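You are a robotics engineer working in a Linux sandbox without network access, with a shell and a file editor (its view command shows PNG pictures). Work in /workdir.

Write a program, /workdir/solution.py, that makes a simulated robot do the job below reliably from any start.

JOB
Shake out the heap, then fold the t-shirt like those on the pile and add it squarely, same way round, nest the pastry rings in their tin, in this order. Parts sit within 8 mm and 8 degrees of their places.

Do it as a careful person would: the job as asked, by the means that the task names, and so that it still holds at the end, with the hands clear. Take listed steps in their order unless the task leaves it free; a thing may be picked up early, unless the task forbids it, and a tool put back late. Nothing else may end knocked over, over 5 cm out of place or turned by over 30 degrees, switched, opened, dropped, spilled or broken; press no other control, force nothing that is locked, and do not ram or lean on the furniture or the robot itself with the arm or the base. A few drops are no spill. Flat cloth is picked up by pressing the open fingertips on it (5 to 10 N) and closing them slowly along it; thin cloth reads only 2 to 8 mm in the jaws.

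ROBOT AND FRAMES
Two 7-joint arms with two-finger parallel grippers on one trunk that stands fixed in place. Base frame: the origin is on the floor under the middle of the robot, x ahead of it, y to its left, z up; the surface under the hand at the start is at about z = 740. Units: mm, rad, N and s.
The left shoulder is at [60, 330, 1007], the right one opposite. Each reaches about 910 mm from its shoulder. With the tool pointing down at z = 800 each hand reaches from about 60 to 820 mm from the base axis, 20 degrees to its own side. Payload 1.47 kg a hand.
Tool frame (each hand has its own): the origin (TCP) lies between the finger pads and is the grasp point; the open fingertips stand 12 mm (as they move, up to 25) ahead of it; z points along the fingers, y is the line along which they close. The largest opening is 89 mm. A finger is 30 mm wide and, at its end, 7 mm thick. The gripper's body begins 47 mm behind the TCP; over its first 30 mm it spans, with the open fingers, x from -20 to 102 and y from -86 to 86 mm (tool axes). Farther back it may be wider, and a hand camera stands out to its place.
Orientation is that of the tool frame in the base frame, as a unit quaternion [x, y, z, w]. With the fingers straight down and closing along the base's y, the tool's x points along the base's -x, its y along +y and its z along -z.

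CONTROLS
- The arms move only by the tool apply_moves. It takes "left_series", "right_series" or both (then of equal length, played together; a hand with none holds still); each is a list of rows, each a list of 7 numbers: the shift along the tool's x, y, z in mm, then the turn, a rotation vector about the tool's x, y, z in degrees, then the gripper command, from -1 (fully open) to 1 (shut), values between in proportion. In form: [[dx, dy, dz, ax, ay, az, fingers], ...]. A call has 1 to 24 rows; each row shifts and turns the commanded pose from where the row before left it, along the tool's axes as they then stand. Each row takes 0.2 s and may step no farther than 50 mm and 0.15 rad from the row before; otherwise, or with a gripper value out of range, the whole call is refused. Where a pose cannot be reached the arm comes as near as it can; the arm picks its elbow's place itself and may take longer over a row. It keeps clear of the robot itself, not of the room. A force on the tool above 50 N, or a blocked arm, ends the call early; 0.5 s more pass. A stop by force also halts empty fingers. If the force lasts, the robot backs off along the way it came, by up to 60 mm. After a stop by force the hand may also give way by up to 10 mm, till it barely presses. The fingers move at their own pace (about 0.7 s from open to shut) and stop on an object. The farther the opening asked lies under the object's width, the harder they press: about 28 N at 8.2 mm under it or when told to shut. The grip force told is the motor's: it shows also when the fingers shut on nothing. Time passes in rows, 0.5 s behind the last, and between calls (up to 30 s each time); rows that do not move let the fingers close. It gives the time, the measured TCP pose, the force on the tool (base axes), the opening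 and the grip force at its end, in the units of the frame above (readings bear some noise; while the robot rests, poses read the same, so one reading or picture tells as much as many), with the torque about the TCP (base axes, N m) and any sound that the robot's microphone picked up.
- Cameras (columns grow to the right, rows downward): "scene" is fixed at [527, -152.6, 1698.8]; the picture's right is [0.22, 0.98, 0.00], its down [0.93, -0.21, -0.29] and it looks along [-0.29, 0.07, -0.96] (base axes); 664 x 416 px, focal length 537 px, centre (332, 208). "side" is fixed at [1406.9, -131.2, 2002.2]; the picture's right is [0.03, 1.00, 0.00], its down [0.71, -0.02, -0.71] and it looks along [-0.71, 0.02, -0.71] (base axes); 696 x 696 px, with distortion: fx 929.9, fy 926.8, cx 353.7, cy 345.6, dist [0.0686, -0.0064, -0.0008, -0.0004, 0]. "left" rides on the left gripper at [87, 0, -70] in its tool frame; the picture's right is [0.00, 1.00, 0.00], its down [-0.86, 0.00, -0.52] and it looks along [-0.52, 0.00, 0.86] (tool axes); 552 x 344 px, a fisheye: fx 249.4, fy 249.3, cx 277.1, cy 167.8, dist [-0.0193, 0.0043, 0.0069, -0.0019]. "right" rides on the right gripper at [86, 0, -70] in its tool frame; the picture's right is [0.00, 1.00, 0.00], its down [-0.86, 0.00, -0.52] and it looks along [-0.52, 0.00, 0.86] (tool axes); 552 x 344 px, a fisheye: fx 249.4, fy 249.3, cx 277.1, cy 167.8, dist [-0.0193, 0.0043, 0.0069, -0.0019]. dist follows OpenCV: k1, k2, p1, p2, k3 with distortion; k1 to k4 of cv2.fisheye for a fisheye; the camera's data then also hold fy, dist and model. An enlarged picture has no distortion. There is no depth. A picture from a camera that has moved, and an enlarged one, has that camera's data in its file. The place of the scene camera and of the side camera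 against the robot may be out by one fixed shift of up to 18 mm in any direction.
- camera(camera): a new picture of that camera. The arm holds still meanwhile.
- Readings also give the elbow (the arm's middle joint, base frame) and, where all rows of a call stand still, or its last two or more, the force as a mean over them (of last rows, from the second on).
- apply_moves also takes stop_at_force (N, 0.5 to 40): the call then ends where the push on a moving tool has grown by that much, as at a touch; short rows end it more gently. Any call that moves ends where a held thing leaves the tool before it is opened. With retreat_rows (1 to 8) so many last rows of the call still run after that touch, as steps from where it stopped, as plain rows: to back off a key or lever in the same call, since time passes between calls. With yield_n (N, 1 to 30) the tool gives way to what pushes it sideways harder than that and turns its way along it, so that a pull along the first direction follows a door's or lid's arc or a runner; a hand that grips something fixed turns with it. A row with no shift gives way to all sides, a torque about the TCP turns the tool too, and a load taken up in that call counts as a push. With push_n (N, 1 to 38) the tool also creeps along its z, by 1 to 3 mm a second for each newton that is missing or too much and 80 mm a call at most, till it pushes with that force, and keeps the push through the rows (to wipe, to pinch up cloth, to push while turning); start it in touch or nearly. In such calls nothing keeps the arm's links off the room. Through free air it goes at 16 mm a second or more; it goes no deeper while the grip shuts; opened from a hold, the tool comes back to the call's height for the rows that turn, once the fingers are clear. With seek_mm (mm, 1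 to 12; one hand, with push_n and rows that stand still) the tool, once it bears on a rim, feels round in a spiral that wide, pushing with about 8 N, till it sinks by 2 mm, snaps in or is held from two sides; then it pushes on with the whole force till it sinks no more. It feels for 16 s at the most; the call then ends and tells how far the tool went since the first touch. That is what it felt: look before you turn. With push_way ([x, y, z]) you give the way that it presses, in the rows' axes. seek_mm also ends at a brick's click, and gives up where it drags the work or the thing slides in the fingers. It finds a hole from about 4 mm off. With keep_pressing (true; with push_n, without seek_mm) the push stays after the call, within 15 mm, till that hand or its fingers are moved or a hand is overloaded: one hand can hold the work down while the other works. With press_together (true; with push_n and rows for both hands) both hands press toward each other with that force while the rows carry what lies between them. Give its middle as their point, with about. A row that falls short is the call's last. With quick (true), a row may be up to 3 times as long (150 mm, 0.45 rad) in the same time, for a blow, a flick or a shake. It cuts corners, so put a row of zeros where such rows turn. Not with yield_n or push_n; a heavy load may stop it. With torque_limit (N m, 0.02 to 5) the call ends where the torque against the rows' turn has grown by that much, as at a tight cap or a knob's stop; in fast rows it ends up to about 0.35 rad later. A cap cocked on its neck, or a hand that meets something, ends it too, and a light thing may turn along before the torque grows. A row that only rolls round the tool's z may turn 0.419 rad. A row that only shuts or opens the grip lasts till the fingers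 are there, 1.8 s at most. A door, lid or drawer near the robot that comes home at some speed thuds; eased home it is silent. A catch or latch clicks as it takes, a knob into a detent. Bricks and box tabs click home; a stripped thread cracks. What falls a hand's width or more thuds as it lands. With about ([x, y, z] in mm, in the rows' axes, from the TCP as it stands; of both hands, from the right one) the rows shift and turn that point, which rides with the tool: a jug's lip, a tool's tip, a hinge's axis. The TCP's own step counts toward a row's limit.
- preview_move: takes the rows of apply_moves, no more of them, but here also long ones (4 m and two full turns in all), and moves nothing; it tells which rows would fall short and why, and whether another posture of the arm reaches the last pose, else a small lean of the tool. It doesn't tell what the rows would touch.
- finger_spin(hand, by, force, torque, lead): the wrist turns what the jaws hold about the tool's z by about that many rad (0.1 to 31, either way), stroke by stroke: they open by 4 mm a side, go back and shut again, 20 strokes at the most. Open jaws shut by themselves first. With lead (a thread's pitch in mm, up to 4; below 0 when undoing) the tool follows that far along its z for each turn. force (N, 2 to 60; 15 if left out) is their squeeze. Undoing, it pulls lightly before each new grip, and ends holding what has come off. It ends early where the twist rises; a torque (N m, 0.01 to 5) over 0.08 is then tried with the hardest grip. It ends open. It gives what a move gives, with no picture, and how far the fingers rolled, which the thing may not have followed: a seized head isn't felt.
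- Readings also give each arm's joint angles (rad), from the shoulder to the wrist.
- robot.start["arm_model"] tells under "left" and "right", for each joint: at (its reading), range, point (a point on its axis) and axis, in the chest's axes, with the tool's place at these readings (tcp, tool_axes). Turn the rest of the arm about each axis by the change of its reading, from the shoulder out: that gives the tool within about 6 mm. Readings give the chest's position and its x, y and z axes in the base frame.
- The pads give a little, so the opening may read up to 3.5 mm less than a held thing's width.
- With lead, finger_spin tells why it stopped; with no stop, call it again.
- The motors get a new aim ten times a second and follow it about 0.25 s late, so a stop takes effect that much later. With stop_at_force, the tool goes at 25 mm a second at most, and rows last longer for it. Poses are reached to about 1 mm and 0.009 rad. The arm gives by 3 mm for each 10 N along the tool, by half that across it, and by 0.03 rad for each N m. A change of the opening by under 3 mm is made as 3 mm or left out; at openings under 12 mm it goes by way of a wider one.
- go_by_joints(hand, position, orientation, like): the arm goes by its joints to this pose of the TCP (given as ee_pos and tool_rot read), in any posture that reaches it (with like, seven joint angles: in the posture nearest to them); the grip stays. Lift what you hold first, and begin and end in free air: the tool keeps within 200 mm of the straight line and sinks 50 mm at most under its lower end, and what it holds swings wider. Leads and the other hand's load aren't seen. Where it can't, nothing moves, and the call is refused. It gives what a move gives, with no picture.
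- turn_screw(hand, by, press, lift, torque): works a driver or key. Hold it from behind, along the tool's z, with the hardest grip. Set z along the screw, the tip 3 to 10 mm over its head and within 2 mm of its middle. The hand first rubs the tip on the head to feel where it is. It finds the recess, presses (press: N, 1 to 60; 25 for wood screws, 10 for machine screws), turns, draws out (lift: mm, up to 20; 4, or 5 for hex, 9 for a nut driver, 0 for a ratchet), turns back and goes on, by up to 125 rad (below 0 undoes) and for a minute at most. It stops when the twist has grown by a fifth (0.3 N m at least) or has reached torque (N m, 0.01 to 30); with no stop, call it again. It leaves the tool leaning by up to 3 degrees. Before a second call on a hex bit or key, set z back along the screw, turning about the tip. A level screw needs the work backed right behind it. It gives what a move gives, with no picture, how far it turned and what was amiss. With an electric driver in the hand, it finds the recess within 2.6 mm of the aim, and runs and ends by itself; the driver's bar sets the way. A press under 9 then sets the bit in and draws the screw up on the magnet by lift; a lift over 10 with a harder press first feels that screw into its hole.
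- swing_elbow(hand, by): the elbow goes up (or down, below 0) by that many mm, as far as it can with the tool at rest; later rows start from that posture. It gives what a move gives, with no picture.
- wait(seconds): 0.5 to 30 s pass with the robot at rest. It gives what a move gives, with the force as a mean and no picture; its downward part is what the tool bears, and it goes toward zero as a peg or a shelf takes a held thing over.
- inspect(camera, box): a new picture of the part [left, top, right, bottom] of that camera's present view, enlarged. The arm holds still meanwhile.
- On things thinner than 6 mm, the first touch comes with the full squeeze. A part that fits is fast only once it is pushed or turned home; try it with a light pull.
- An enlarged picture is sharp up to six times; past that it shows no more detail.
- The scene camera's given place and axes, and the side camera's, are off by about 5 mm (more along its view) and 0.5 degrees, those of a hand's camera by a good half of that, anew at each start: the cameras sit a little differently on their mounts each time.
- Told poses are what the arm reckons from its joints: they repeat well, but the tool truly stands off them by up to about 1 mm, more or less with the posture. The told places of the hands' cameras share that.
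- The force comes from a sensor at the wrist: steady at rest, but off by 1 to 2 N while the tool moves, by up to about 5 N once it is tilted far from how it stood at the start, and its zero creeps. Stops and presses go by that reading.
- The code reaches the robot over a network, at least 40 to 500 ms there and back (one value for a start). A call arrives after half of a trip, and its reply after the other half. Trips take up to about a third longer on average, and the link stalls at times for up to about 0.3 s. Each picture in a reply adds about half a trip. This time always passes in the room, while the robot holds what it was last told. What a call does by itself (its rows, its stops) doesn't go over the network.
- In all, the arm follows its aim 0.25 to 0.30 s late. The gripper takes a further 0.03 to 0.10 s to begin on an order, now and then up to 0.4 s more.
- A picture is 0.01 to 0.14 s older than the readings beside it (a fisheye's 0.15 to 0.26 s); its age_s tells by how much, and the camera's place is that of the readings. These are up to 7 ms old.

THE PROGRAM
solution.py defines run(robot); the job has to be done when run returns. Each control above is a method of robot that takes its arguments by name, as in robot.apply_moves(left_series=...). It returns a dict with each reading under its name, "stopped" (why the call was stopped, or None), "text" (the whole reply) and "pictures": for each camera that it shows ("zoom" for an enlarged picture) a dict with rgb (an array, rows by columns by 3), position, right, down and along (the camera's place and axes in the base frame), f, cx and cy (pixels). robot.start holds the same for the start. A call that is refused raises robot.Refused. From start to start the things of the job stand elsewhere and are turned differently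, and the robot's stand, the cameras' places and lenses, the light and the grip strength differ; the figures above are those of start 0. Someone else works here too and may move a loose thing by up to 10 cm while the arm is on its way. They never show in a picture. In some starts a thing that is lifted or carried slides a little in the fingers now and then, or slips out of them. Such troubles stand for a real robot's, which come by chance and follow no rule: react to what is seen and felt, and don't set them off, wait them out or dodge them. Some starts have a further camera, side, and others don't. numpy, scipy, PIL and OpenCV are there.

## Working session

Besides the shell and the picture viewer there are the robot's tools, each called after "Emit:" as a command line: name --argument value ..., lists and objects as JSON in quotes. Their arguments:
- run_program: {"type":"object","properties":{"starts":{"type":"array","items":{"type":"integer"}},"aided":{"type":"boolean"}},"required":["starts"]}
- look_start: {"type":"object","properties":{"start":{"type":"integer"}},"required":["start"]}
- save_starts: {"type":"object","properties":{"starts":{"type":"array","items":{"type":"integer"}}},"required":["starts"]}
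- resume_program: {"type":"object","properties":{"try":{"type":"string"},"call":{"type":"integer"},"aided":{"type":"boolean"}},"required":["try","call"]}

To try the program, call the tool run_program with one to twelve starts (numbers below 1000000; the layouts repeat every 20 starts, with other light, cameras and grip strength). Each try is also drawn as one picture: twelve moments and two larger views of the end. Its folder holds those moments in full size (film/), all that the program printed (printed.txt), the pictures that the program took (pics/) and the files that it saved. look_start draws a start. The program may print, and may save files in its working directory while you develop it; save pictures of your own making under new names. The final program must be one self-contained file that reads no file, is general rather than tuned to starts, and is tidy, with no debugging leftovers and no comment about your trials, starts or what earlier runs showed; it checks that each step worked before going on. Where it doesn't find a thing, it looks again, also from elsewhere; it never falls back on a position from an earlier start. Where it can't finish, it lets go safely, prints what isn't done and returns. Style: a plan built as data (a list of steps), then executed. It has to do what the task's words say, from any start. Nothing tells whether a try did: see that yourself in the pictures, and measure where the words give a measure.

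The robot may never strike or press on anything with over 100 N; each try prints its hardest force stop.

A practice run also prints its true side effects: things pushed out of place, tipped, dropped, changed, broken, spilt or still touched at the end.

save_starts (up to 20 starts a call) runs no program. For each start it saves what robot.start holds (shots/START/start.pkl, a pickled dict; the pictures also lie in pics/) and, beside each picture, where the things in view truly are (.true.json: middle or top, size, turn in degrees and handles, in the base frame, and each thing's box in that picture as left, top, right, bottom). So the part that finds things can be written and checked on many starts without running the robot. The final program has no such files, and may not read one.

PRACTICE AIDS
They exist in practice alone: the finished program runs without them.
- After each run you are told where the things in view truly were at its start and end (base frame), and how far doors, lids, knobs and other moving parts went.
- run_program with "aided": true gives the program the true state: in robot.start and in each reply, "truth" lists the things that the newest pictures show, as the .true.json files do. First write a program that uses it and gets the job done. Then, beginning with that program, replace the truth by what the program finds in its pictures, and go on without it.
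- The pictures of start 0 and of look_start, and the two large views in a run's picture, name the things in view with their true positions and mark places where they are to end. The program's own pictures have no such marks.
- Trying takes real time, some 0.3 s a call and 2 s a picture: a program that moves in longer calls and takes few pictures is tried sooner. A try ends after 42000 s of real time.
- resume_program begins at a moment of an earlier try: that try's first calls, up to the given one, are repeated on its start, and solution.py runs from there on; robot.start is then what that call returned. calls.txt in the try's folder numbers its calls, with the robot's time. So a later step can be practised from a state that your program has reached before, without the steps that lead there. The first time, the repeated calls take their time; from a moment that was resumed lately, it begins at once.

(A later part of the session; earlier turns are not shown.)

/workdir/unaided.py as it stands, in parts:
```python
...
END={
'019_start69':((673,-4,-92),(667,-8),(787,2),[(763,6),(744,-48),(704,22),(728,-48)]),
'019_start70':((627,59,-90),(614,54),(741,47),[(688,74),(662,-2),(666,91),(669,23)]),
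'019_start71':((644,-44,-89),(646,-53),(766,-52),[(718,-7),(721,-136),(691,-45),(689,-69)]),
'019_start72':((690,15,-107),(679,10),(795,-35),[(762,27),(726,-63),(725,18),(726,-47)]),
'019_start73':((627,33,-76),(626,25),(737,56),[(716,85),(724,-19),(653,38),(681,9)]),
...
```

View /workdir/viz/r83.png

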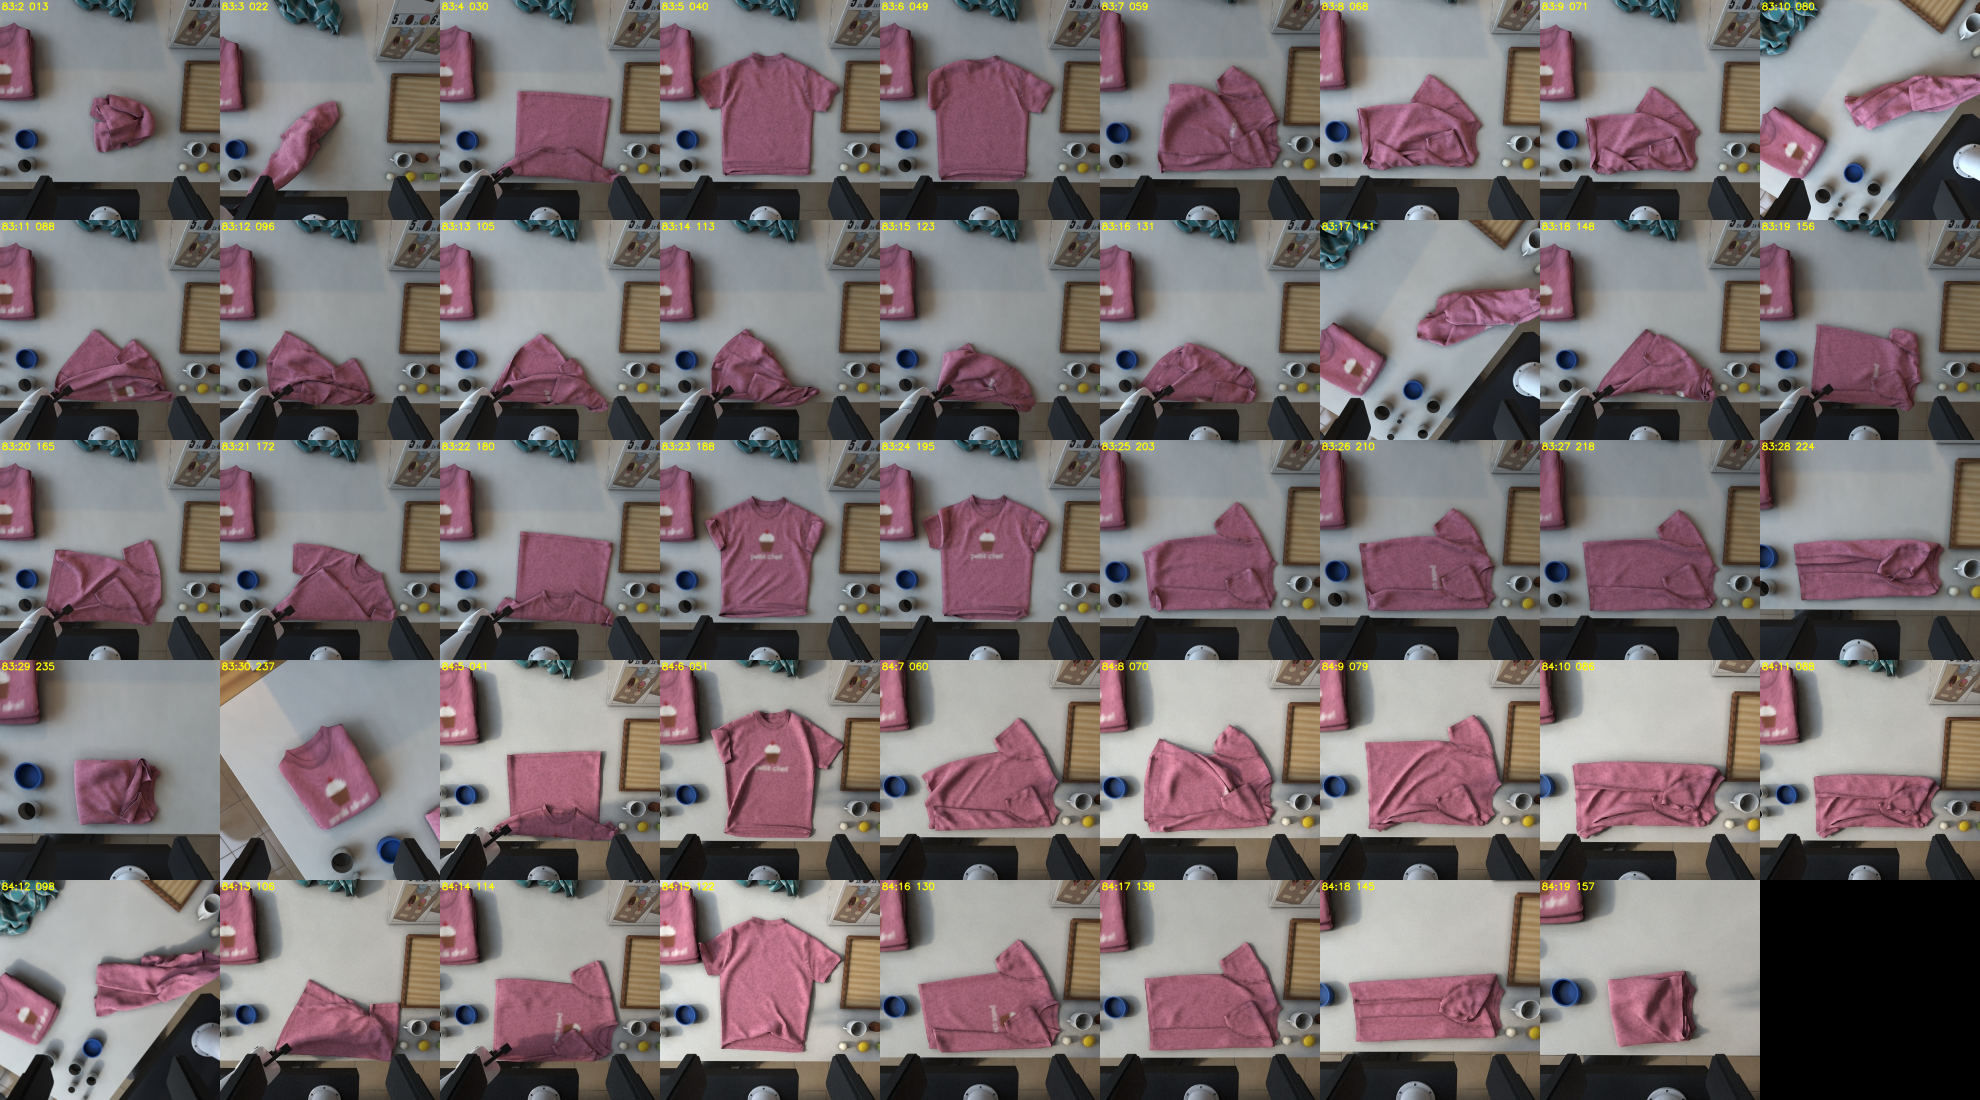

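View /workdir/viz/r89.png

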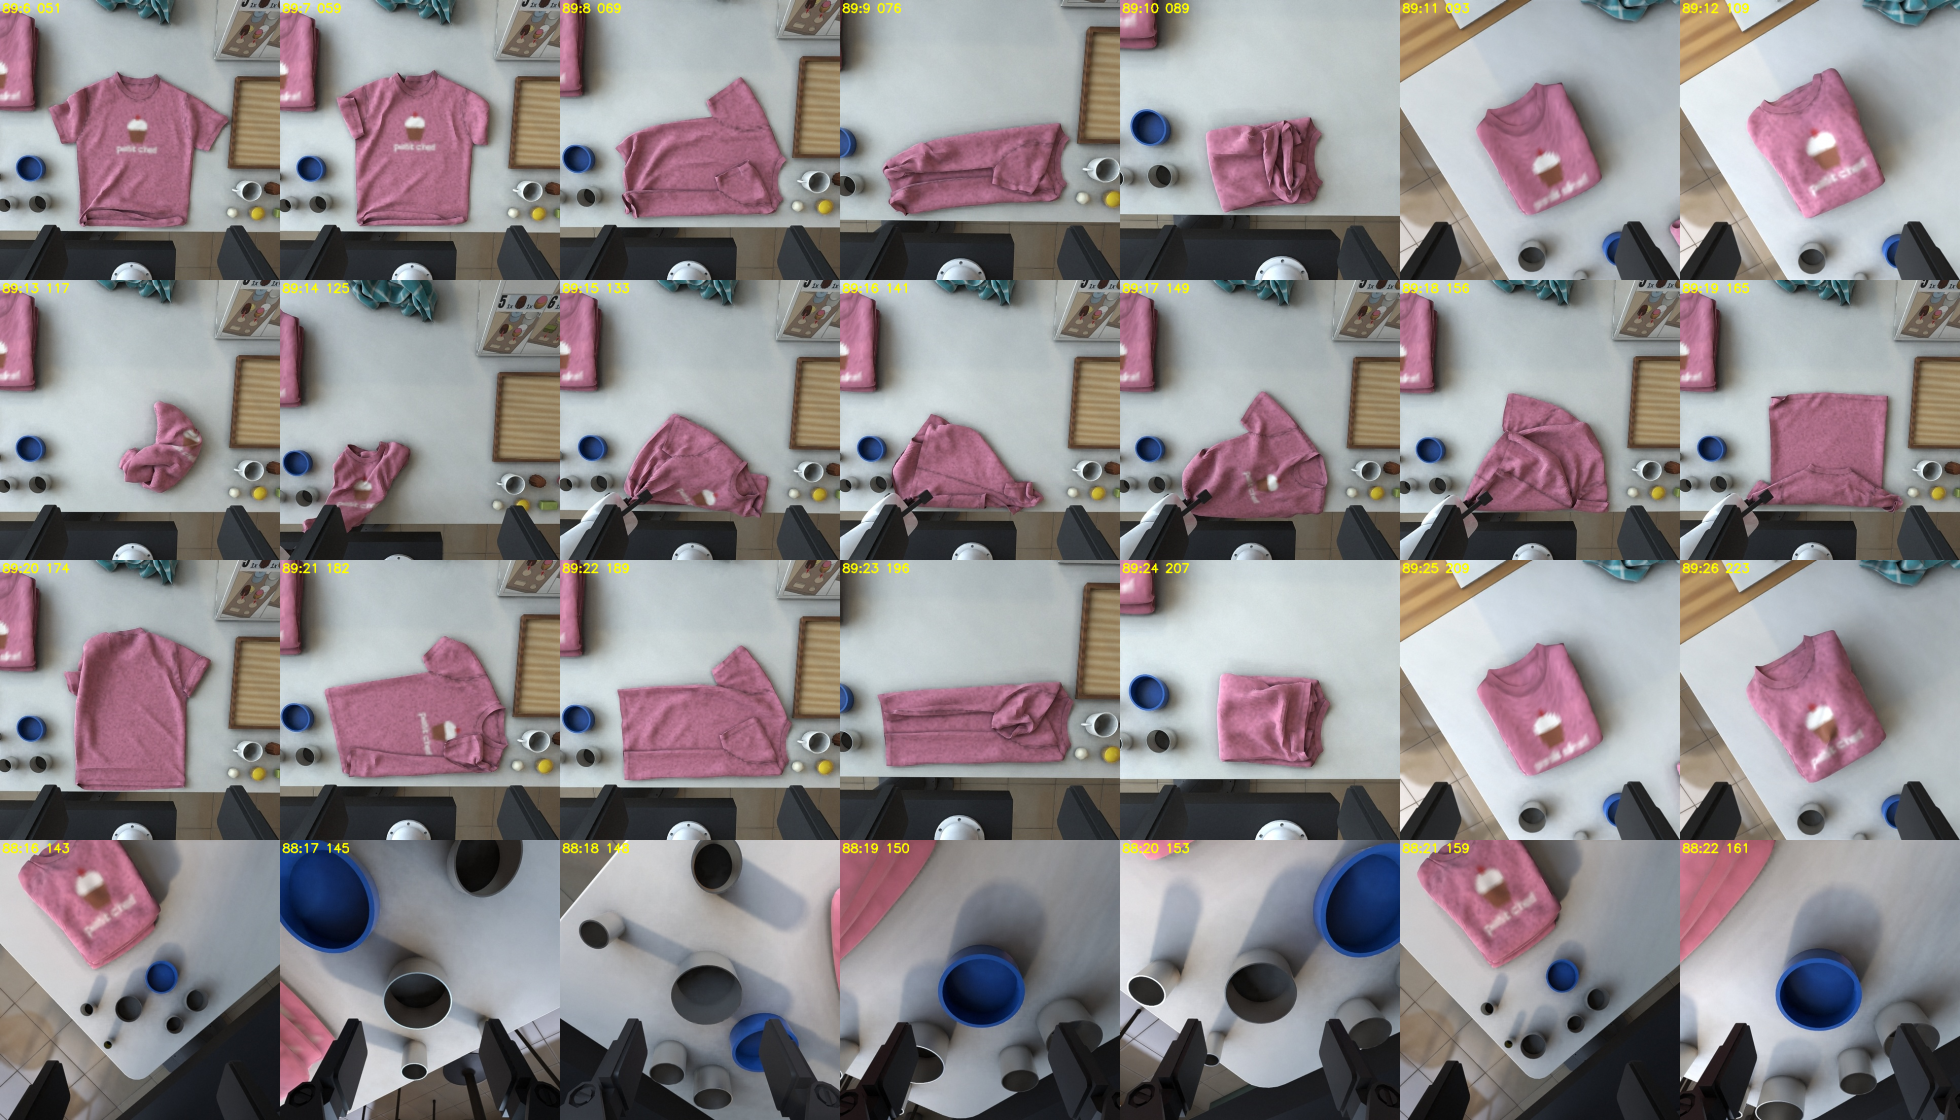

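```bash
cd /workdir; cmp solution.py sol.py && echo same; wc -l solution.py; ls; cat ends.py | tail -12
```

```text
same
1251 solution.py
__pycache__
build.sh
coll.py
core.py
corn.py
dev.py
devlog.py
devwrap.py
dry.py
dryr.py
ends.py
exp004.py
exp007.py
exp008.py
exp009.py
exp014.py
fake.py
half.py
hemprof.py
hems.py
kin.py
lib.py
lyingset.py
mont.py
packet.py
pics
pinches.py
rimcheck.py
rimset.py
ringtest.py
ripple.py
runs
rv.py
shots
sol.py
solution.py
spread.py
src
src_011
src_012
src_017
src_018
src_019
src_020
src_021
start0
strips.py
unaided.py
viz
wrap010k.py
wrap011.py
wrap012.py
wrap013.py
wrap015.py
wrap016.py
wrap017.py
wrap018.py
END['020_start78']=((583,43,-82),(586,42),(702,58),[(667,80),(674,-10),(629,89),(650,11)])
END['020_start79']=((609,-22,-107),(612,-21),(719,-62),[(705,-2),(673,-102),(659,4),(650,-79)])
END['020_start80']=((666,32,-85),(662,29),(775,47),[(760,53),(742,-11),(691,77),(725,-12)])
END['020_start81']=((686,-41,-92),(686,-38),(800,-43),[(780,-17),(767,-110),(732,4),(726,-76)])
END['020_start82']=((644,10,-101),(643,13),(747,-18),[(738,20),(731,-64),(685,58),(687,-34)])
END['021_start83']=((630,-10,-89),(617,-11),(734,-14),[(710,16),(700,-62),(651,-2),(672,-64)])
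END['021_start84']=((680,-33,-86),(675,-27),(794,-9),[(750,4),(762,-64),(720,9),(730,-73)])
END['021_start85']=((611,-72,-78),(604,-64),(720,-53),[(671,-40),(697,-113),(629,-15),(666,-76)])
END['021_start86']=((670,-4,-99),(663,-3),(779,-27),[(725,-7),(729,-62),(698,16),(720,-44)])
END['021_start87']=((608,-20,-114),(603,-11),(703,-59),[(688,-8),(653,-101),(663,11),(643,-59)])
END['021_start88']=((586,-19,-96),(583,-17),(696,-30),[(658,-3),(661,-86),(630,8),(640,-52)])
END['021_start89']=((672,-4,-92),(673,-8),(795,1),[(748,9),(742,-56),(704,0),(741,-53)])
```

Emit:
run_program --starts '[90,91,92,93,94,95,96]'

```text
start 90: the program ran to its end; ended at 516 s after 208 calls; force stops 0; side effects: none; picture: runs/022_start90/film.png
truly, at the start (base frame, mm): pink t-shirt middle [494.0, -325.0, 775.0], its own corners (two of the hem, then the upper outer ends) [[428.0, -321.0, 741.0], [486.0, -320.0, 741.0], [528.0, -420.0, 741.0], [439.0, -247.0, 746.0]], the middle of its top edge [580.0, -326.0, 750.0], 19% lying open; ring tin middle [393.0, -26.0, 751.0], turned -69.0 degrees; largest pastry ring middle [399.0, 65.0, 756.0], turned -93.0 degrees; large pastry ring middle [286.0, -22.0, 756.0], turned -81.0 degrees; medium pastry ring middle [294.0, 86.0, 756.0], turned -95.0 degrees; small pastry ring middle [390.0, 162.0, 756.0], turned -97.0 degrees; smallest pastry ring middle [301.0, 144.0, 756.0], turned -118.0 degrees; folded pink t-shirt middle [627.0, 59.0, 771.0], turned -90.0 degrees; folded pink t-shirt middle [625.0, 62.0, 750.0], turned -92.0 degrees
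truly, at the end (base frame, mm): pink t-shirt middle [620.0, 55.0, 796.0], its own corners (two of the hem, then the upper outer ends) [[725.0, 75.0, 783.0], [711.0, -7.0, 785.0], [643.0, 94.0, 791.0], [652.0, 14.0, 808.0]], the middle of its top edge [732.0, 57.0, 790.0], 27% lying open; ring tin middle [393.0, -26.0, 751.0], turned -69.0 degrees; largest pastry ring middle [393.0, -26.0, 760.0], turned -92.0 degrees; large pastry ring middle [392.0, -26.0, 760.0], turned -68.0 degrees; medium pastry ring middle [392.0, -26.0, 760.0], turned -89.0 degrees; small pastry ring middle [394.0, -27.0, 760.0], turned -123.0 degrees; smallest pastry ring middle [394.0, -28.0, 760.0], turned -121.0 degrees; espresso cup middle [353.0, -638.0, 764.0], turned 90.0 degrees; white truffle middle [284.0, -618.0, 753.0], turned -89.0 degrees; mini tartlet middle [283.0, -688.0, 751.0], turned -90.0 degrees; folded pink t-shirt middle [624.0, 58.0, 771.0], turned -90.0 degrees; mini canele middle [355.0, -725.0, 756.0], turned -90.0 degrees; folded pink t-shirt middle [623.0, 60.0, 750.0], turned -93.0 degrees; pistachio cake middle [283.0, -765.0, 749.0], turned -90.0 degrees; mousse glass middle [355.0, -800.0, 763.0], turned -90.0 degrees
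take the far corner: stopped in row 9 (left hand): the held thing left the tool; the commanded pose is now the measured one
spread the t-shirt: the hem does not show
Done.

start 91: the program ran to its end; ended at 588 s after 235 calls; force stops 0; side effects: none; picture: runs/022_start91/film.png
truly, at the start (base frame, mm): pink t-shirt middle [494.0, -325.0, 775.0], its own corners (two of the hem, then the upper outer ends) [[428.0, -321.0, 741.0], [486.0, -320.0, 741.0], [529.0, -419.0, 741.0], [439.0, -247.0, 746.0]], the middle of its top edge [580.0, -325.0, 750.0], 19% lying open; ring tin middle [427.0, -69.0, 751.0], turned -86.0 degrees; largest pastry ring middle [394.0, 66.0, 756.0], turned -117.0 degrees; large pastry ring middle [343.0, -30.0, 756.0], turned -80.0 degrees; medium pastry ring middle [307.0, 86.0, 756.0], turned -80.0 degrees; small pastry ring middle [468.0, 90.0, 756.0], turned -95.0 degrees; smallest pastry ring middle [304.0, 140.0, 756.0], turned -83.0 degrees; folded pink t-shirt middle [644.0, -44.0, 771.0], turned -89.0 degrees; folded pink t-shirt middle [643.0, -41.0, 750.0], turned -91.0 degrees; espresso cup middle [353.0, -638.0, 764.0], turned 90.0 degrees; white truffle middle [283.0, -615.0, 753.0], turned -90.0 degrees
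truly, at the end (base frame, mm): pink t-shirt middle [645.0, -51.0, 795.0], its own corners (two of the hem, then the upper outer ends) [[731.0, -24.0, 783.0], [725.0, -115.0, 785.0], [669.0, -9.0, 797.0], [713.0, -94.0, 806.0]], the middle of its top edge [762.0, -51.0, 780.0], 27% lying open; ring tin middle [427.0, -69.0, 751.0], turned -86.0 degrees; largest pastry ring middle [428.0, -68.0, 760.0], turned -125.0 degrees; large pastry ring middle [428.0, -69.0, 760.0], turned -75.0 degrees; medium pastry ring middle [429.0, -69.0, 760.0], turned -72.0 degrees; small pastry ring middle [428.0, -68.0, 760.0], turned -113.0 degrees; smallest pastry ring middle [429.0, -69.0, 760.0], turned -92.0 degrees; espresso cup middle [353.0, -638.0, 764.0], turned 90.0 degrees; white truffle middle [284.0, -618.0, 753.0], turned -89.0 degrees; mini tartlet middle [283.0, -688.0, 751.0], turned -90.0 degrees; mini canele middle [355.0, -725.0, 756.0], turned -90.0 degrees; folded pink t-shirt middle [642.0, -45.0, 771.0], turned -89.0 degrees; folded pink t-shirt middle [640.0, -41.0, 750.0], turned -91.0 degrees; pistachio cake middle [283.0, -765.0, 749.0], turned -90.0 degrees; mousse glass middle [355.0, -800.0, 763.0], turned -90.0 degrees
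have it lie squarely: the t-shirt does not lie squarely on the pile
Done.

start 92: the program ran to its end; ended at 315 s after 147 calls; force stops 0; side effects: none; picture: runs/022_start92/film.png
truly, at the start (base frame, mm): pink t-shirt middle [486.0, -335.0, 775.0], its own corners (two of the hem, then the upper outer ends) [[552.0, -339.0, 741.0], [494.0, -340.0, 741.0], [451.0, -241.0, 741.0], [541.0, -414.0, 746.0]], the middle of its top edge [400.0, -335.0, 750.0], 19% lying open; ring tin middle [427.0, -44.0, 751.0], turned -120.0 degrees; largest pastry ring middle [483.0, 97.0, 756.0], turned -105.0 degrees; large pastry ring middle [302.0, -33.0, 756.0], turned -91.0 degrees; medium pastry ring middle [360.0, 61.0, 756.0], turned -91.0 degrees; small pastry ring middle [405.0, 166.0, 756.0], turned -90.0 degrees; smallest pastry ring middle [249.0, 1.0, 756.0], turned -86.0 degrees; folded pink t-shirt middle [690.0, 15.0, 771.0], turned -107.0 degrees; folded pink t-shirt middle [688.0, 19.0, 750.0], turned -109.0 degrees
truly, at the end (base frame, mm): pink t-shirt middle [688.0, 19.0, 795.0], its own corners (two of the hem, then the upper outer ends) [[763.0, 12.0, 783.0], [731.0, -76.0, 787.0], [744.0, 13.0, 795.0], [738.0, -24.0, 799.0]], the middle of its top edge [805.0, -17.0, 774.0], 31% lying open; ring tin middle [427.0, -44.0, 751.0], turned -120.0 degrees; largest pastry ring middle [427.0, -44.0, 760.0], turned -121.0 degrees; large pastry ring middle [427.0, -44.0, 760.0], turned -81.0 degrees; medium pastry ring middle [427.0, -42.0, 760.0], turned -93.0 degrees; small pastry ring middle [428.0, -43.0, 760.0], turned -111.0 degrees; smallest pastry ring middle [427.0, -43.0, 760.0], turned -69.0 degrees; espresso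 cup middle [353.0, -638.0, 764.0], turned 90.0 degrees; white truffle middle [284.0, -618.0, 753.0], turned -89.0 degrees; mini tartlet middle [283.0, -688.0, 751.0], turned -90.0 degrees; mini canele middle [355.0, -725.0, 756.0], turned -90.0 degrees; pistachio cake middle [283.0, -765.0, 749.0], turned -90.0 degrees; mousse glass middle [355.0, -800.0, 763.0], turned -90.0 degrees
Done.

start 93: the program ran to its end; ended at 329 s after 150 calls; force stops 0; side effects: none; picture: runs/022_start93/film.png
truly, at the start (base frame, mm): pink t-shirt middle [486.0, -335.0, 775.0], its own corners (two of the hem, then the upper outer ends) [[552.0, -339.0, 741.0], [494.0, -340.0, 741.0], [451.0, -241.0, 741.0], [541.0, -414.0, 746.0]], the middle of its top edge [400.0, -335.0, 750.0], 19% lying open; ring tin middle [385.0, -50.0, 751.0], turned -83.0 degrees; largest pastry ring middle [372.0, 52.0, 756.0], turned -70.0 degrees; large pastry ring middle [288.0, -25.0, 756.0], turned -95.0 degrees; medium pastry ring middle [269.0, 77.0, 756.0], turned -74.0 degrees; small pastry ring middle [446.0, 115.0, 756.0], turned -81.0 degrees; smallest pastry ring middle [405.0, 161.0, 756.0], turned -64.0 degrees; folded pink t-shirt middle [627.0, 33.0, 771.0], turned -76.0 degrees; folded pink t-shirt middle [626.0, 43.0, 750.0], turned -79.0 degrees; espresso cup middle [353.0, -638.0, 764.0], turned 90.0 degrees; white truffle middle [283.0, -615.0, 753.0], turned -90.0 degrees
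truly, at the end (base frame, mm): pink t-shirt middle [625.0, 29.0, 795.0], its own corners (two of the hem, then the upper outer ends) [[708.0, 68.0, 784.0], [708.0, -7.0, 784.0], [670.0, 77.0, 793.0], [685.0, 8.0, 800.0]], the middle of its top edge [738.0, 72.0, 783.0], 29% lying open; ring tin middle [385.0, -50.0, 751.0], turned -83.0 degrees; largest pastry ring middle [385.0, -50.0, 760.0], turned -96.0 degrees; large pastry ring middle [386.0, -51.0, 760.0], turned -89.0 degrees; medium pastry ring middle [386.0, -50.0, 760.0], turned -71.0 degrees; small pastry ring middle [387.0, -50.0, 760.0], turned -98.0 degrees; smallest pastry ring middle [388.0, -49.0, 760.0], turned -92.0 degrees; espresso cup middle [353.0, -638.0, 764.0], turned 90.0 degrees; white truffle middle [283.0, -615.0, 753.0], turned -90.0 degrees; mini tartlet middle [283.0, -688.0, 751.0], turned -90.0 degrees; folded pink t-shirt middle [627.0, 33.0, 771.0], turned -76.0 degrees; mini canele middle [355.0, -725.0, 756.0], turned -90.0 degrees; folded pink t-shirt middle [626.0, 43.0, 750.0], turned -79.0 degrees; pistachio cake middle [283.0, -765.0, 749.0], turned -90.0 degrees; mousse glass middle [355.0, -800.0, 763.0], turned -90.0 degrees
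gauge the camera: the ring does not show from both sides
Done.

start 94: the program ran to its end; ended at 677 s after 260 calls; force stops 0; side effects: none; picture: runs/022_start94/film.png
truly, at the start (base frame, mm): pink t-shirt middle [494.0, -325.0, 775.0], its own corners (two of the hem, then the upper outer ends) [[428.0, -321.0, 741.0], [486.0, -320.0, 741.0], [528.0, -420.0, 741.0], [439.0, -247.0, 746.0]], the middle of its top edge [580.0, -326.0, 750.0], 19% lying open; ring tin middle [404.0, -41.0, 751.0], turned -109.0 degrees; largest pastry ring middle [421.0, 64.0, 756.0], turned -72.0 degrees; large pastry ring middle [302.0, -10.0, 756.0], turned -77.0 degrees; medium pastry ring middle [273.0, 86.0, 756.0], turned -78.0 degrees; small pastry ring middle [493.0, 156.0, 756.0], turned -61.0 degrees; smallest pastry ring middle [336.0, 145.0, 756.0], turned -100.0 degrees; folded pink t-shirt middle [620.0, -33.0, 771.0], turned -98.0 degrees; folded pink t-shirt middle [618.0, -36.0, 750.0], turned -101.0 degrees
truly, at the end (base frame, mm): pink t-shirt middle [612.0, -26.0, 795.0], its own corners (two of the hem, then the upper outer ends) [[689.0, -25.0, 786.0], [663.0, -89.0, 786.0], [655.0, -2.0, 790.0], [675.0, -72.0, 801.0]], the middle of its top edge [739.0, -39.0, 780.0], 29% lying open; ring tin middle [404.0, -41.0, 751.0], turned -109.0 degrees; largest pastry ring middle [403.0, -42.0, 760.0], turned -85.0 degrees; large pastry ring middle [402.0, -42.0, 760.0], turned -68.0 degrees; medium pastry ring middle [402.0, -42.0, 760.0], turned -77.0 degrees; small pastry ring middle [401.0, -42.0, 760.0], turned -92.0 degrees; smallest pastry ring middle [402.0, -41.0, 760.0], turned -119.0 degrees; espresso cup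 middle [353.0, -638.0, 764.0], turned 90.0 degrees; white truffle middle [287.0, -621.0, 753.0], turned -91.0 degrees; mini tartlet middle [283.0, -688.0, 751.0], turned -90.0 degrees; folded pink t-shirt middle [618.0, -33.0, 771.0], turned -98.0 degrees; mini canele middle [355.0, -725.0, 756.0], turned -90.0 degrees; folded pink t-shirt middle [616.0, -35.0, 750.0], turned -101.0 degrees; pistachio cake middle [283.0, -765.0, 749.0], turned -90.0 degrees; mousse glass middle [355.0, -800.0, 763.0], turned -90.0 degrees
spread the t-shirt: the cloth slipped out
spread the t-shirt: the cloth slipped out
spread the t-shirt: the hem does not show
Done.

start 95: the program ran to its end; ended at 1034 s after 359 calls; force stops 0; side effects: none; picture: runs/022_start95/film.png
truly, at the start (base frame, mm): pink t-shirt middle [486.0, -335.0, 775.0], its own corners (two of the hem, then the upper outer ends) [[552.0, -339.0, 741.0], [494.0, -340.0, 741.0], [451.0, -241.0, 741.0], [541.0, -414.0, 746.0]], the middle of its top edge [400.0, -335.0, 750.0], 19% lying open; ring tin middle [427.0, -28.0, 751.0], turned -66.0 degrees; largest pastry ring middle [408.0, 83.0, 756.0], turned -96.0 degrees; large pastry ring middle [298.0, -55.0, 756.0], turned -125.0 degrees; medium pastry ring middle [338.0, 50.0, 756.0], turned -81.0 degrees; small pastry ring middle [456.0, 157.0, 756.0], turned -104.0 degrees; smallest pastry ring middle [410.0, 161.0, 756.0], turned -118.0 degrees; folded pink t-shirt middle [639.0, 41.0, 771.0], turned -90.0 degrees; folded pink t-shirt middle [638.0, 44.0, 750.0], turned -92.0 degrees
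truly, at the end (base frame, mm): pink t-shirt middle [640.0, 40.0, 795.0], its own corners (two of the hem, then the upper outer ends) [[712.0, 78.0, 783.0], [705.0, -44.0, 786.0], [699.0, 60.0, 789.0], [702.0, 6.0, 796.0]], the middle of its top edge [761.0, 33.0, 774.0], 30% lying open; ring tin middle [427.0, -28.0, 751.0], turned -66.0 degrees; largest pastry ring middle [428.0, -29.0, 760.0], turned -123.0 degrees; large pastry ring middle [428.0, -29.0, 760.0], turned -111.0 degrees; medium pastry ring middle [428.0, -29.0, 760.0], turned -82.0 degrees; small pastry ring middle [428.0, -28.0, 760.0], turned -119.0 degrees; smallest pastry ring middle [428.0, -28.0, 760.0], turned -152.0 degrees; espresso cup middle [353.0, -638.0, 764.0], turned 90.0 degrees; white truffle middle [285.0, -630.0, 753.0], turned -89.0 degrees; mini tartlet middle [283.0, -688.0, 751.0], turned -90.0 degrees; mini canele middle [355.0, -725.0, 756.0], turned -90.0 degrees; folded pink t-shirt middle [636.0, 42.0, 771.0], turned -89.0 degrees; folded pink t-shirt middle [634.0, 45.0, 750.0], turned -92.0 degrees; pistachio cake middle [283.0, -765.0, 749.0], turned -90.0 degrees; mousse glass middle [355.0, -800.0, 763.0], turned -90.0 degrees
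fold its first side: the first fold does not lie right
lay it flat: the t-shirt does not lie flat
have it lie squarely: the t-shirt does not lie squarely on the pile
nest the 39 mm ring: no ring stands where it was seen
Done.

start 96: the program ran to its end; ended at 381 s after 164 calls; force stops 0; side effects: none; picture: runs/022_start96/film.png
truly, at the start (base frame, mm): pink t-shirt middle [494.0, -325.0, 775.0], its own corners (two of the hem, then the upper outer ends) [[428.0, -321.0, 741.0], [486.0, -320.0, 741.0], [528.0, -420.0, 741.0], [439.0, -247.0, 746.0]], the middle of its top edge [580.0, -326.0, 750.0], 19% lying open; ring tin middle [407.0, -24.0, 751.0], turned -86.0 degrees; largest pastry ring middle [396.0, 78.0, 756.0], turned -104.0 degrees; large pastry ring middle [284.0, -10.0, 756.0], turned -100.0 degrees; medium pastry ring middle [286.0, 80.0, 756.0], turned -114.0 degrees; small pastry ring middle [358.0, 148.0, 756.0], turned -72.0 degrees; smallest pastry ring middle [285.0, 143.0, 756.0], turned -92.0 degrees; folded pink t-shirt middle [617.0, 36.0, 771.0], turned -80.0 degrees; folded pink t-shirt middle [616.0, 46.0, 750.0], turned -82.0 degrees; espresso cup middle [353.0, -638.0, 764.0], turned 90.0 degrees; white truffle middle [283.0, -615.0, 753.0], turned -90.0 degrees
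truly, at the end (base frame, mm): pink t-shirt middle [607.0, 34.0, 794.0], its own corners (two of the hem, then the upper outer ends) [[683.0, 66.0, 784.0], [686.0, 9.0, 786.0], [645.0, 75.0, 791.0], [670.0, 13.0, 804.0]], the middle of its top edge [728.0, 59.0, 783.0], 29% lying open; ring tin middle [407.0, -24.0, 751.0], turned -86.0 degrees; largest pastry ring middle [408.0, -23.0, 760.0], turned -113.0 degrees; large pastry ring middle [408.0, -23.0, 760.0], turned -91.0 degrees; medium pastry ring middle [409.0, -24.0, 760.0], turned -112.0 degrees; small pastry ring middle [410.0, -23.0, 760.0], turned -91.0 degrees; smallest pastry ring middle [410.0, -22.0, 760.0], turned -89.0 degrees; espresso cup middle [353.0, -638.0, 764.0], turned 90.0 degrees; white truffle middle [283.0, -615.0, 753.0], turned -90.0 degrees; folded pink t-shirt middle [615.0, 36.0, 771.0], turned -80.0 degrees; mini tartlet middle [283.0, -688.0, 751.0], turned -90.0 degrees; mini canele middle [355.0, -725.0, 756.0], turned -90.0 degrees; folded pink t-shirt middle [615.0, 45.0, 750.0], turned -83.0 degrees; pistachio cake middle [283.0, -765.0, 749.0], turned -90.0 degrees; mousse glass middle [355.0, -800.0, 763.0], turned -90.0 degrees
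Done.
```

```bash
cd /workdir; cat unaided.py; tail -3 ends.py; ls runs | tail -10
```

```text
"""unaided.py: turns runs/*/pics into keep.pkl, and measures packets against the true end state"""
import sys,glob,json,pickle,os,cv2,numpy as np,rv,packet
from sol import *
# run: pile x, y, yaw; shirt middle; neck; own corners
END={
'019_start69':((673,-4,-92),(667,-8),(787,2),[(763,6),(744,-48),(704,22),(728,-48)]),
'019_start70':((627,59,-90),(614,54),(741,47),[(688,74),(662,-2),(666,91),(669,23)]),
'019_start71':((644,-44,-89),(646,-53),(766,-52),[(718,-7),(721,-136),(691,-45),(689,-69)]),
'019_start72':((690,15,-107),(679,10),(795,-35),[(762,27),(726,-63),(725,18),(726,-47)]),
'019_start73':((627,33,-76),(626,25),(737,56),[(716,85),(724,-19),(653,38),(681,9)]),
'019_start74':((616,-33,-99),(602,-37),(724,-55),[(687,-40),(668,-91),(636,-10),(657,-91)]),
'019_start75':((637,42,-89),(627,41),(747,46),[(691,71),(709,-23),(673,59),(694,28)]),
}
if os.path.exists('ends.py'): exec(open('ends.py').read())
def keep(r):
    if os.path.exists(f'runs/{r}/keep.pkl'): return
    (x,y,yaw),mid,neck,C=END[r]; K=[]
    T={'folded pink t-shirt top':dict(centre=[x,y,771],yaw=yaw),'pink t-shirt':dict(own_corners=[],neck=[0,0,0])}
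    for f in sorted(glob.glob(f'runs/{r}/pics/*_zoom.json')):
        p=json.load(open(f)); p={k:np.array(v) if isinstance(v,list) else v for k,v in p.items()}
        p['jpg']=cv2.imencode('.jpg',cv2.imread(f[:-4]+'png'),[1,95])[1].tobytes()
        K.append((os.path.basename(f)[:3],p,T,int(os.path.basename(f)[:3]),0))
    pickle.dump(K,open(f'runs/{r}/keep.pkl','wb'))
def pile_views(K,fr): return [i for i,k in enumerate(K) if length(k[1]['position'][:2]-fr.origin)<25 and abs(k[1]['position'][2]-1160)<12]
if __name__=='__main__':
    ims=[]
    for r in END:
        if not any(r.startswith(a) for a in sys.argv[2:]): continue
        keep(r); K=rv.load(r); (x,y,yaw),mid,neck,C=END[r]; fr=Frame(np.array([x,y],float),yaw+90.)
        V=pile_views(K,fr); a,b=V[-2:]
        model=[p for p in TopView(K[a][1],772).patches() if p.face_up][0]; est=model.box()[0]
        p=[p for p in TopView(K[b][1],792).patches() if p.face_up][0]
        chest,share=p.print_like(model,est); ext=np.percentile(fr.local(p.points),[.3,99.7],axis=0).T; box,size=p.box()
        print(r,V,'neck',fr.local(np.array(neck)).round(),'mid',fr.local(np.array(mid)).round(),'extent',ext.round().tolist(),'size',np.ptp(ext,axis=1).round(),
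              'boxturn',round(wrap(box.heading-fr.heading,0,90),1),'printturn',round(chest.heading-est.heading,1),'fill',round(p.area/size.prod(),2),'pile fill',round(model.area/model.box()[1].prod(),2),
              'est',(est.local(chest.world(99.5,0))-[99.5,0]).round())
        K[b][2]['pink t-shirt']['own_corners']=C; ims.append(packet.view(K[b],tag=f'{r.split("start")[1]}:{b}'))
    ims.append(packet.view(K[a],772,'pile before'))
    cv2.imwrite(sys.argv[1],rv.mont(ims,4,480)[...,::-1])
END['021_start87']=((608,-20,-114),(603,-11),(703,-59),[(688,-8),(653,-101),(663,11),(643,-59)])
END['021_start88']=((586,-19,-96),(583,-17),(696,-30),[(658,-3),(661,-86),(630,8),(640,-52)])
END['021_start89']=((672,-4,-92),(673,-8),(795,1),[(748,9),(742,-56),(704,0),(741,-53)])
021_start87
021_start88
021_start89
022_start90
022_start91
022_start92
022_start93
022_start94
022_start95
022_start96
```

```bash
cd /workdir; cat >> ends.py <<'EOF'
END['022_start90']=((624,58,-90),(620,55),(732,57),[(725,75),(711,-7),(643,94),(652,14)])
END['022_start91']=((642,-45,-89),(645,-51),(762,-51),[(731,-24),(725,-115),(669,-9),(713,-94)])
END['022_start92']=((690,15,-107),(688,19),(805,-17),[(763,12),(731,-76),(744,13),(738,-24)])
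END['022_start93']=((627,33,-76),(625,29),(738,72),[(708,68),(708,-7),(670,77),(685,8)])
END['022_start94']=((618,-33,-98),(612,-26),(739,-39),[(689,-25),(663,-89),(655,-2),(675,-72)])
END['022_start95']=((636,42,-89),(640,40),(761,33),[(712,78),(705,-44),(699,60),(702,6)])
END['022_start96']=((615,36,-80),(607,34),(728,59),[(683,66),(686,9),(645,75),(670,13)])
EOF
python3 unaided.py viz/un22.png 022
```

```text
022_start90 [20, 21] neck [108.  -1.] mid [-4. -3.] extent [[-104.0, 116.0], [-88.0, 94.0]] size [220. 182.] boxturn -0.7 printturn 0.0 fill 0.89 pile fill 0.92 est [8. 8.]
022_start91 [11, 12, 24, 25] neck [120.  -8.] mid [ 3. -6.] extent [[-97.0, 127.0], [-92.0, 86.0]] size [224. 179.] boxturn 2.6 printturn 0.0 fill 0.86 pile fill 0.91 est [28. -3.]
022_start92 [11, 12] neck [119.   3.] mid [-3.  3.] extent [[-113.0, 114.0], [-97.0, 101.0]] size [227. 199.] boxturn -0.4 printturn -3.0 fill 0.88 pile fill 0.91 est [20.  3.]
022_start93 [10, 11] neck [117.  11.] mid [-3. -3.] extent [[-111.0, 119.0], [-94.0, 95.0]] size [229. 190.] boxturn 0.9 printturn 0.0 fill 0.84 pile fill 0.91 est [16.  4.]
022_start94 [27, 28] neck [121.  11.] mid [-7.  6.] extent [[-110.0, 121.0], [-82.0, 104.0]] size [231. 187.] boxturn 2.4 printturn 0.0 fill 0.88 pile fill 0.88 est [14. 14.]
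022_start95 [28, 29, 42, 43] neck [125. -11.] mid [ 4. -2.] extent [[-106.0, 129.0], [-101.0, 95.0]] size [235. 196.] boxturn -1.0 printturn -1.5 fill 0.85 pile fill 0.91 est [32.  5.]
022_start96 [14, 15] neck [115.   3.] mid [-8. -1.] extent [[-119.0, 119.0], [-93.0, 97.0]] size [238. 191.] boxturn 2.2 printturn 0.0 fill 0.86 pile fill 0.91 est [17.  3.]
```

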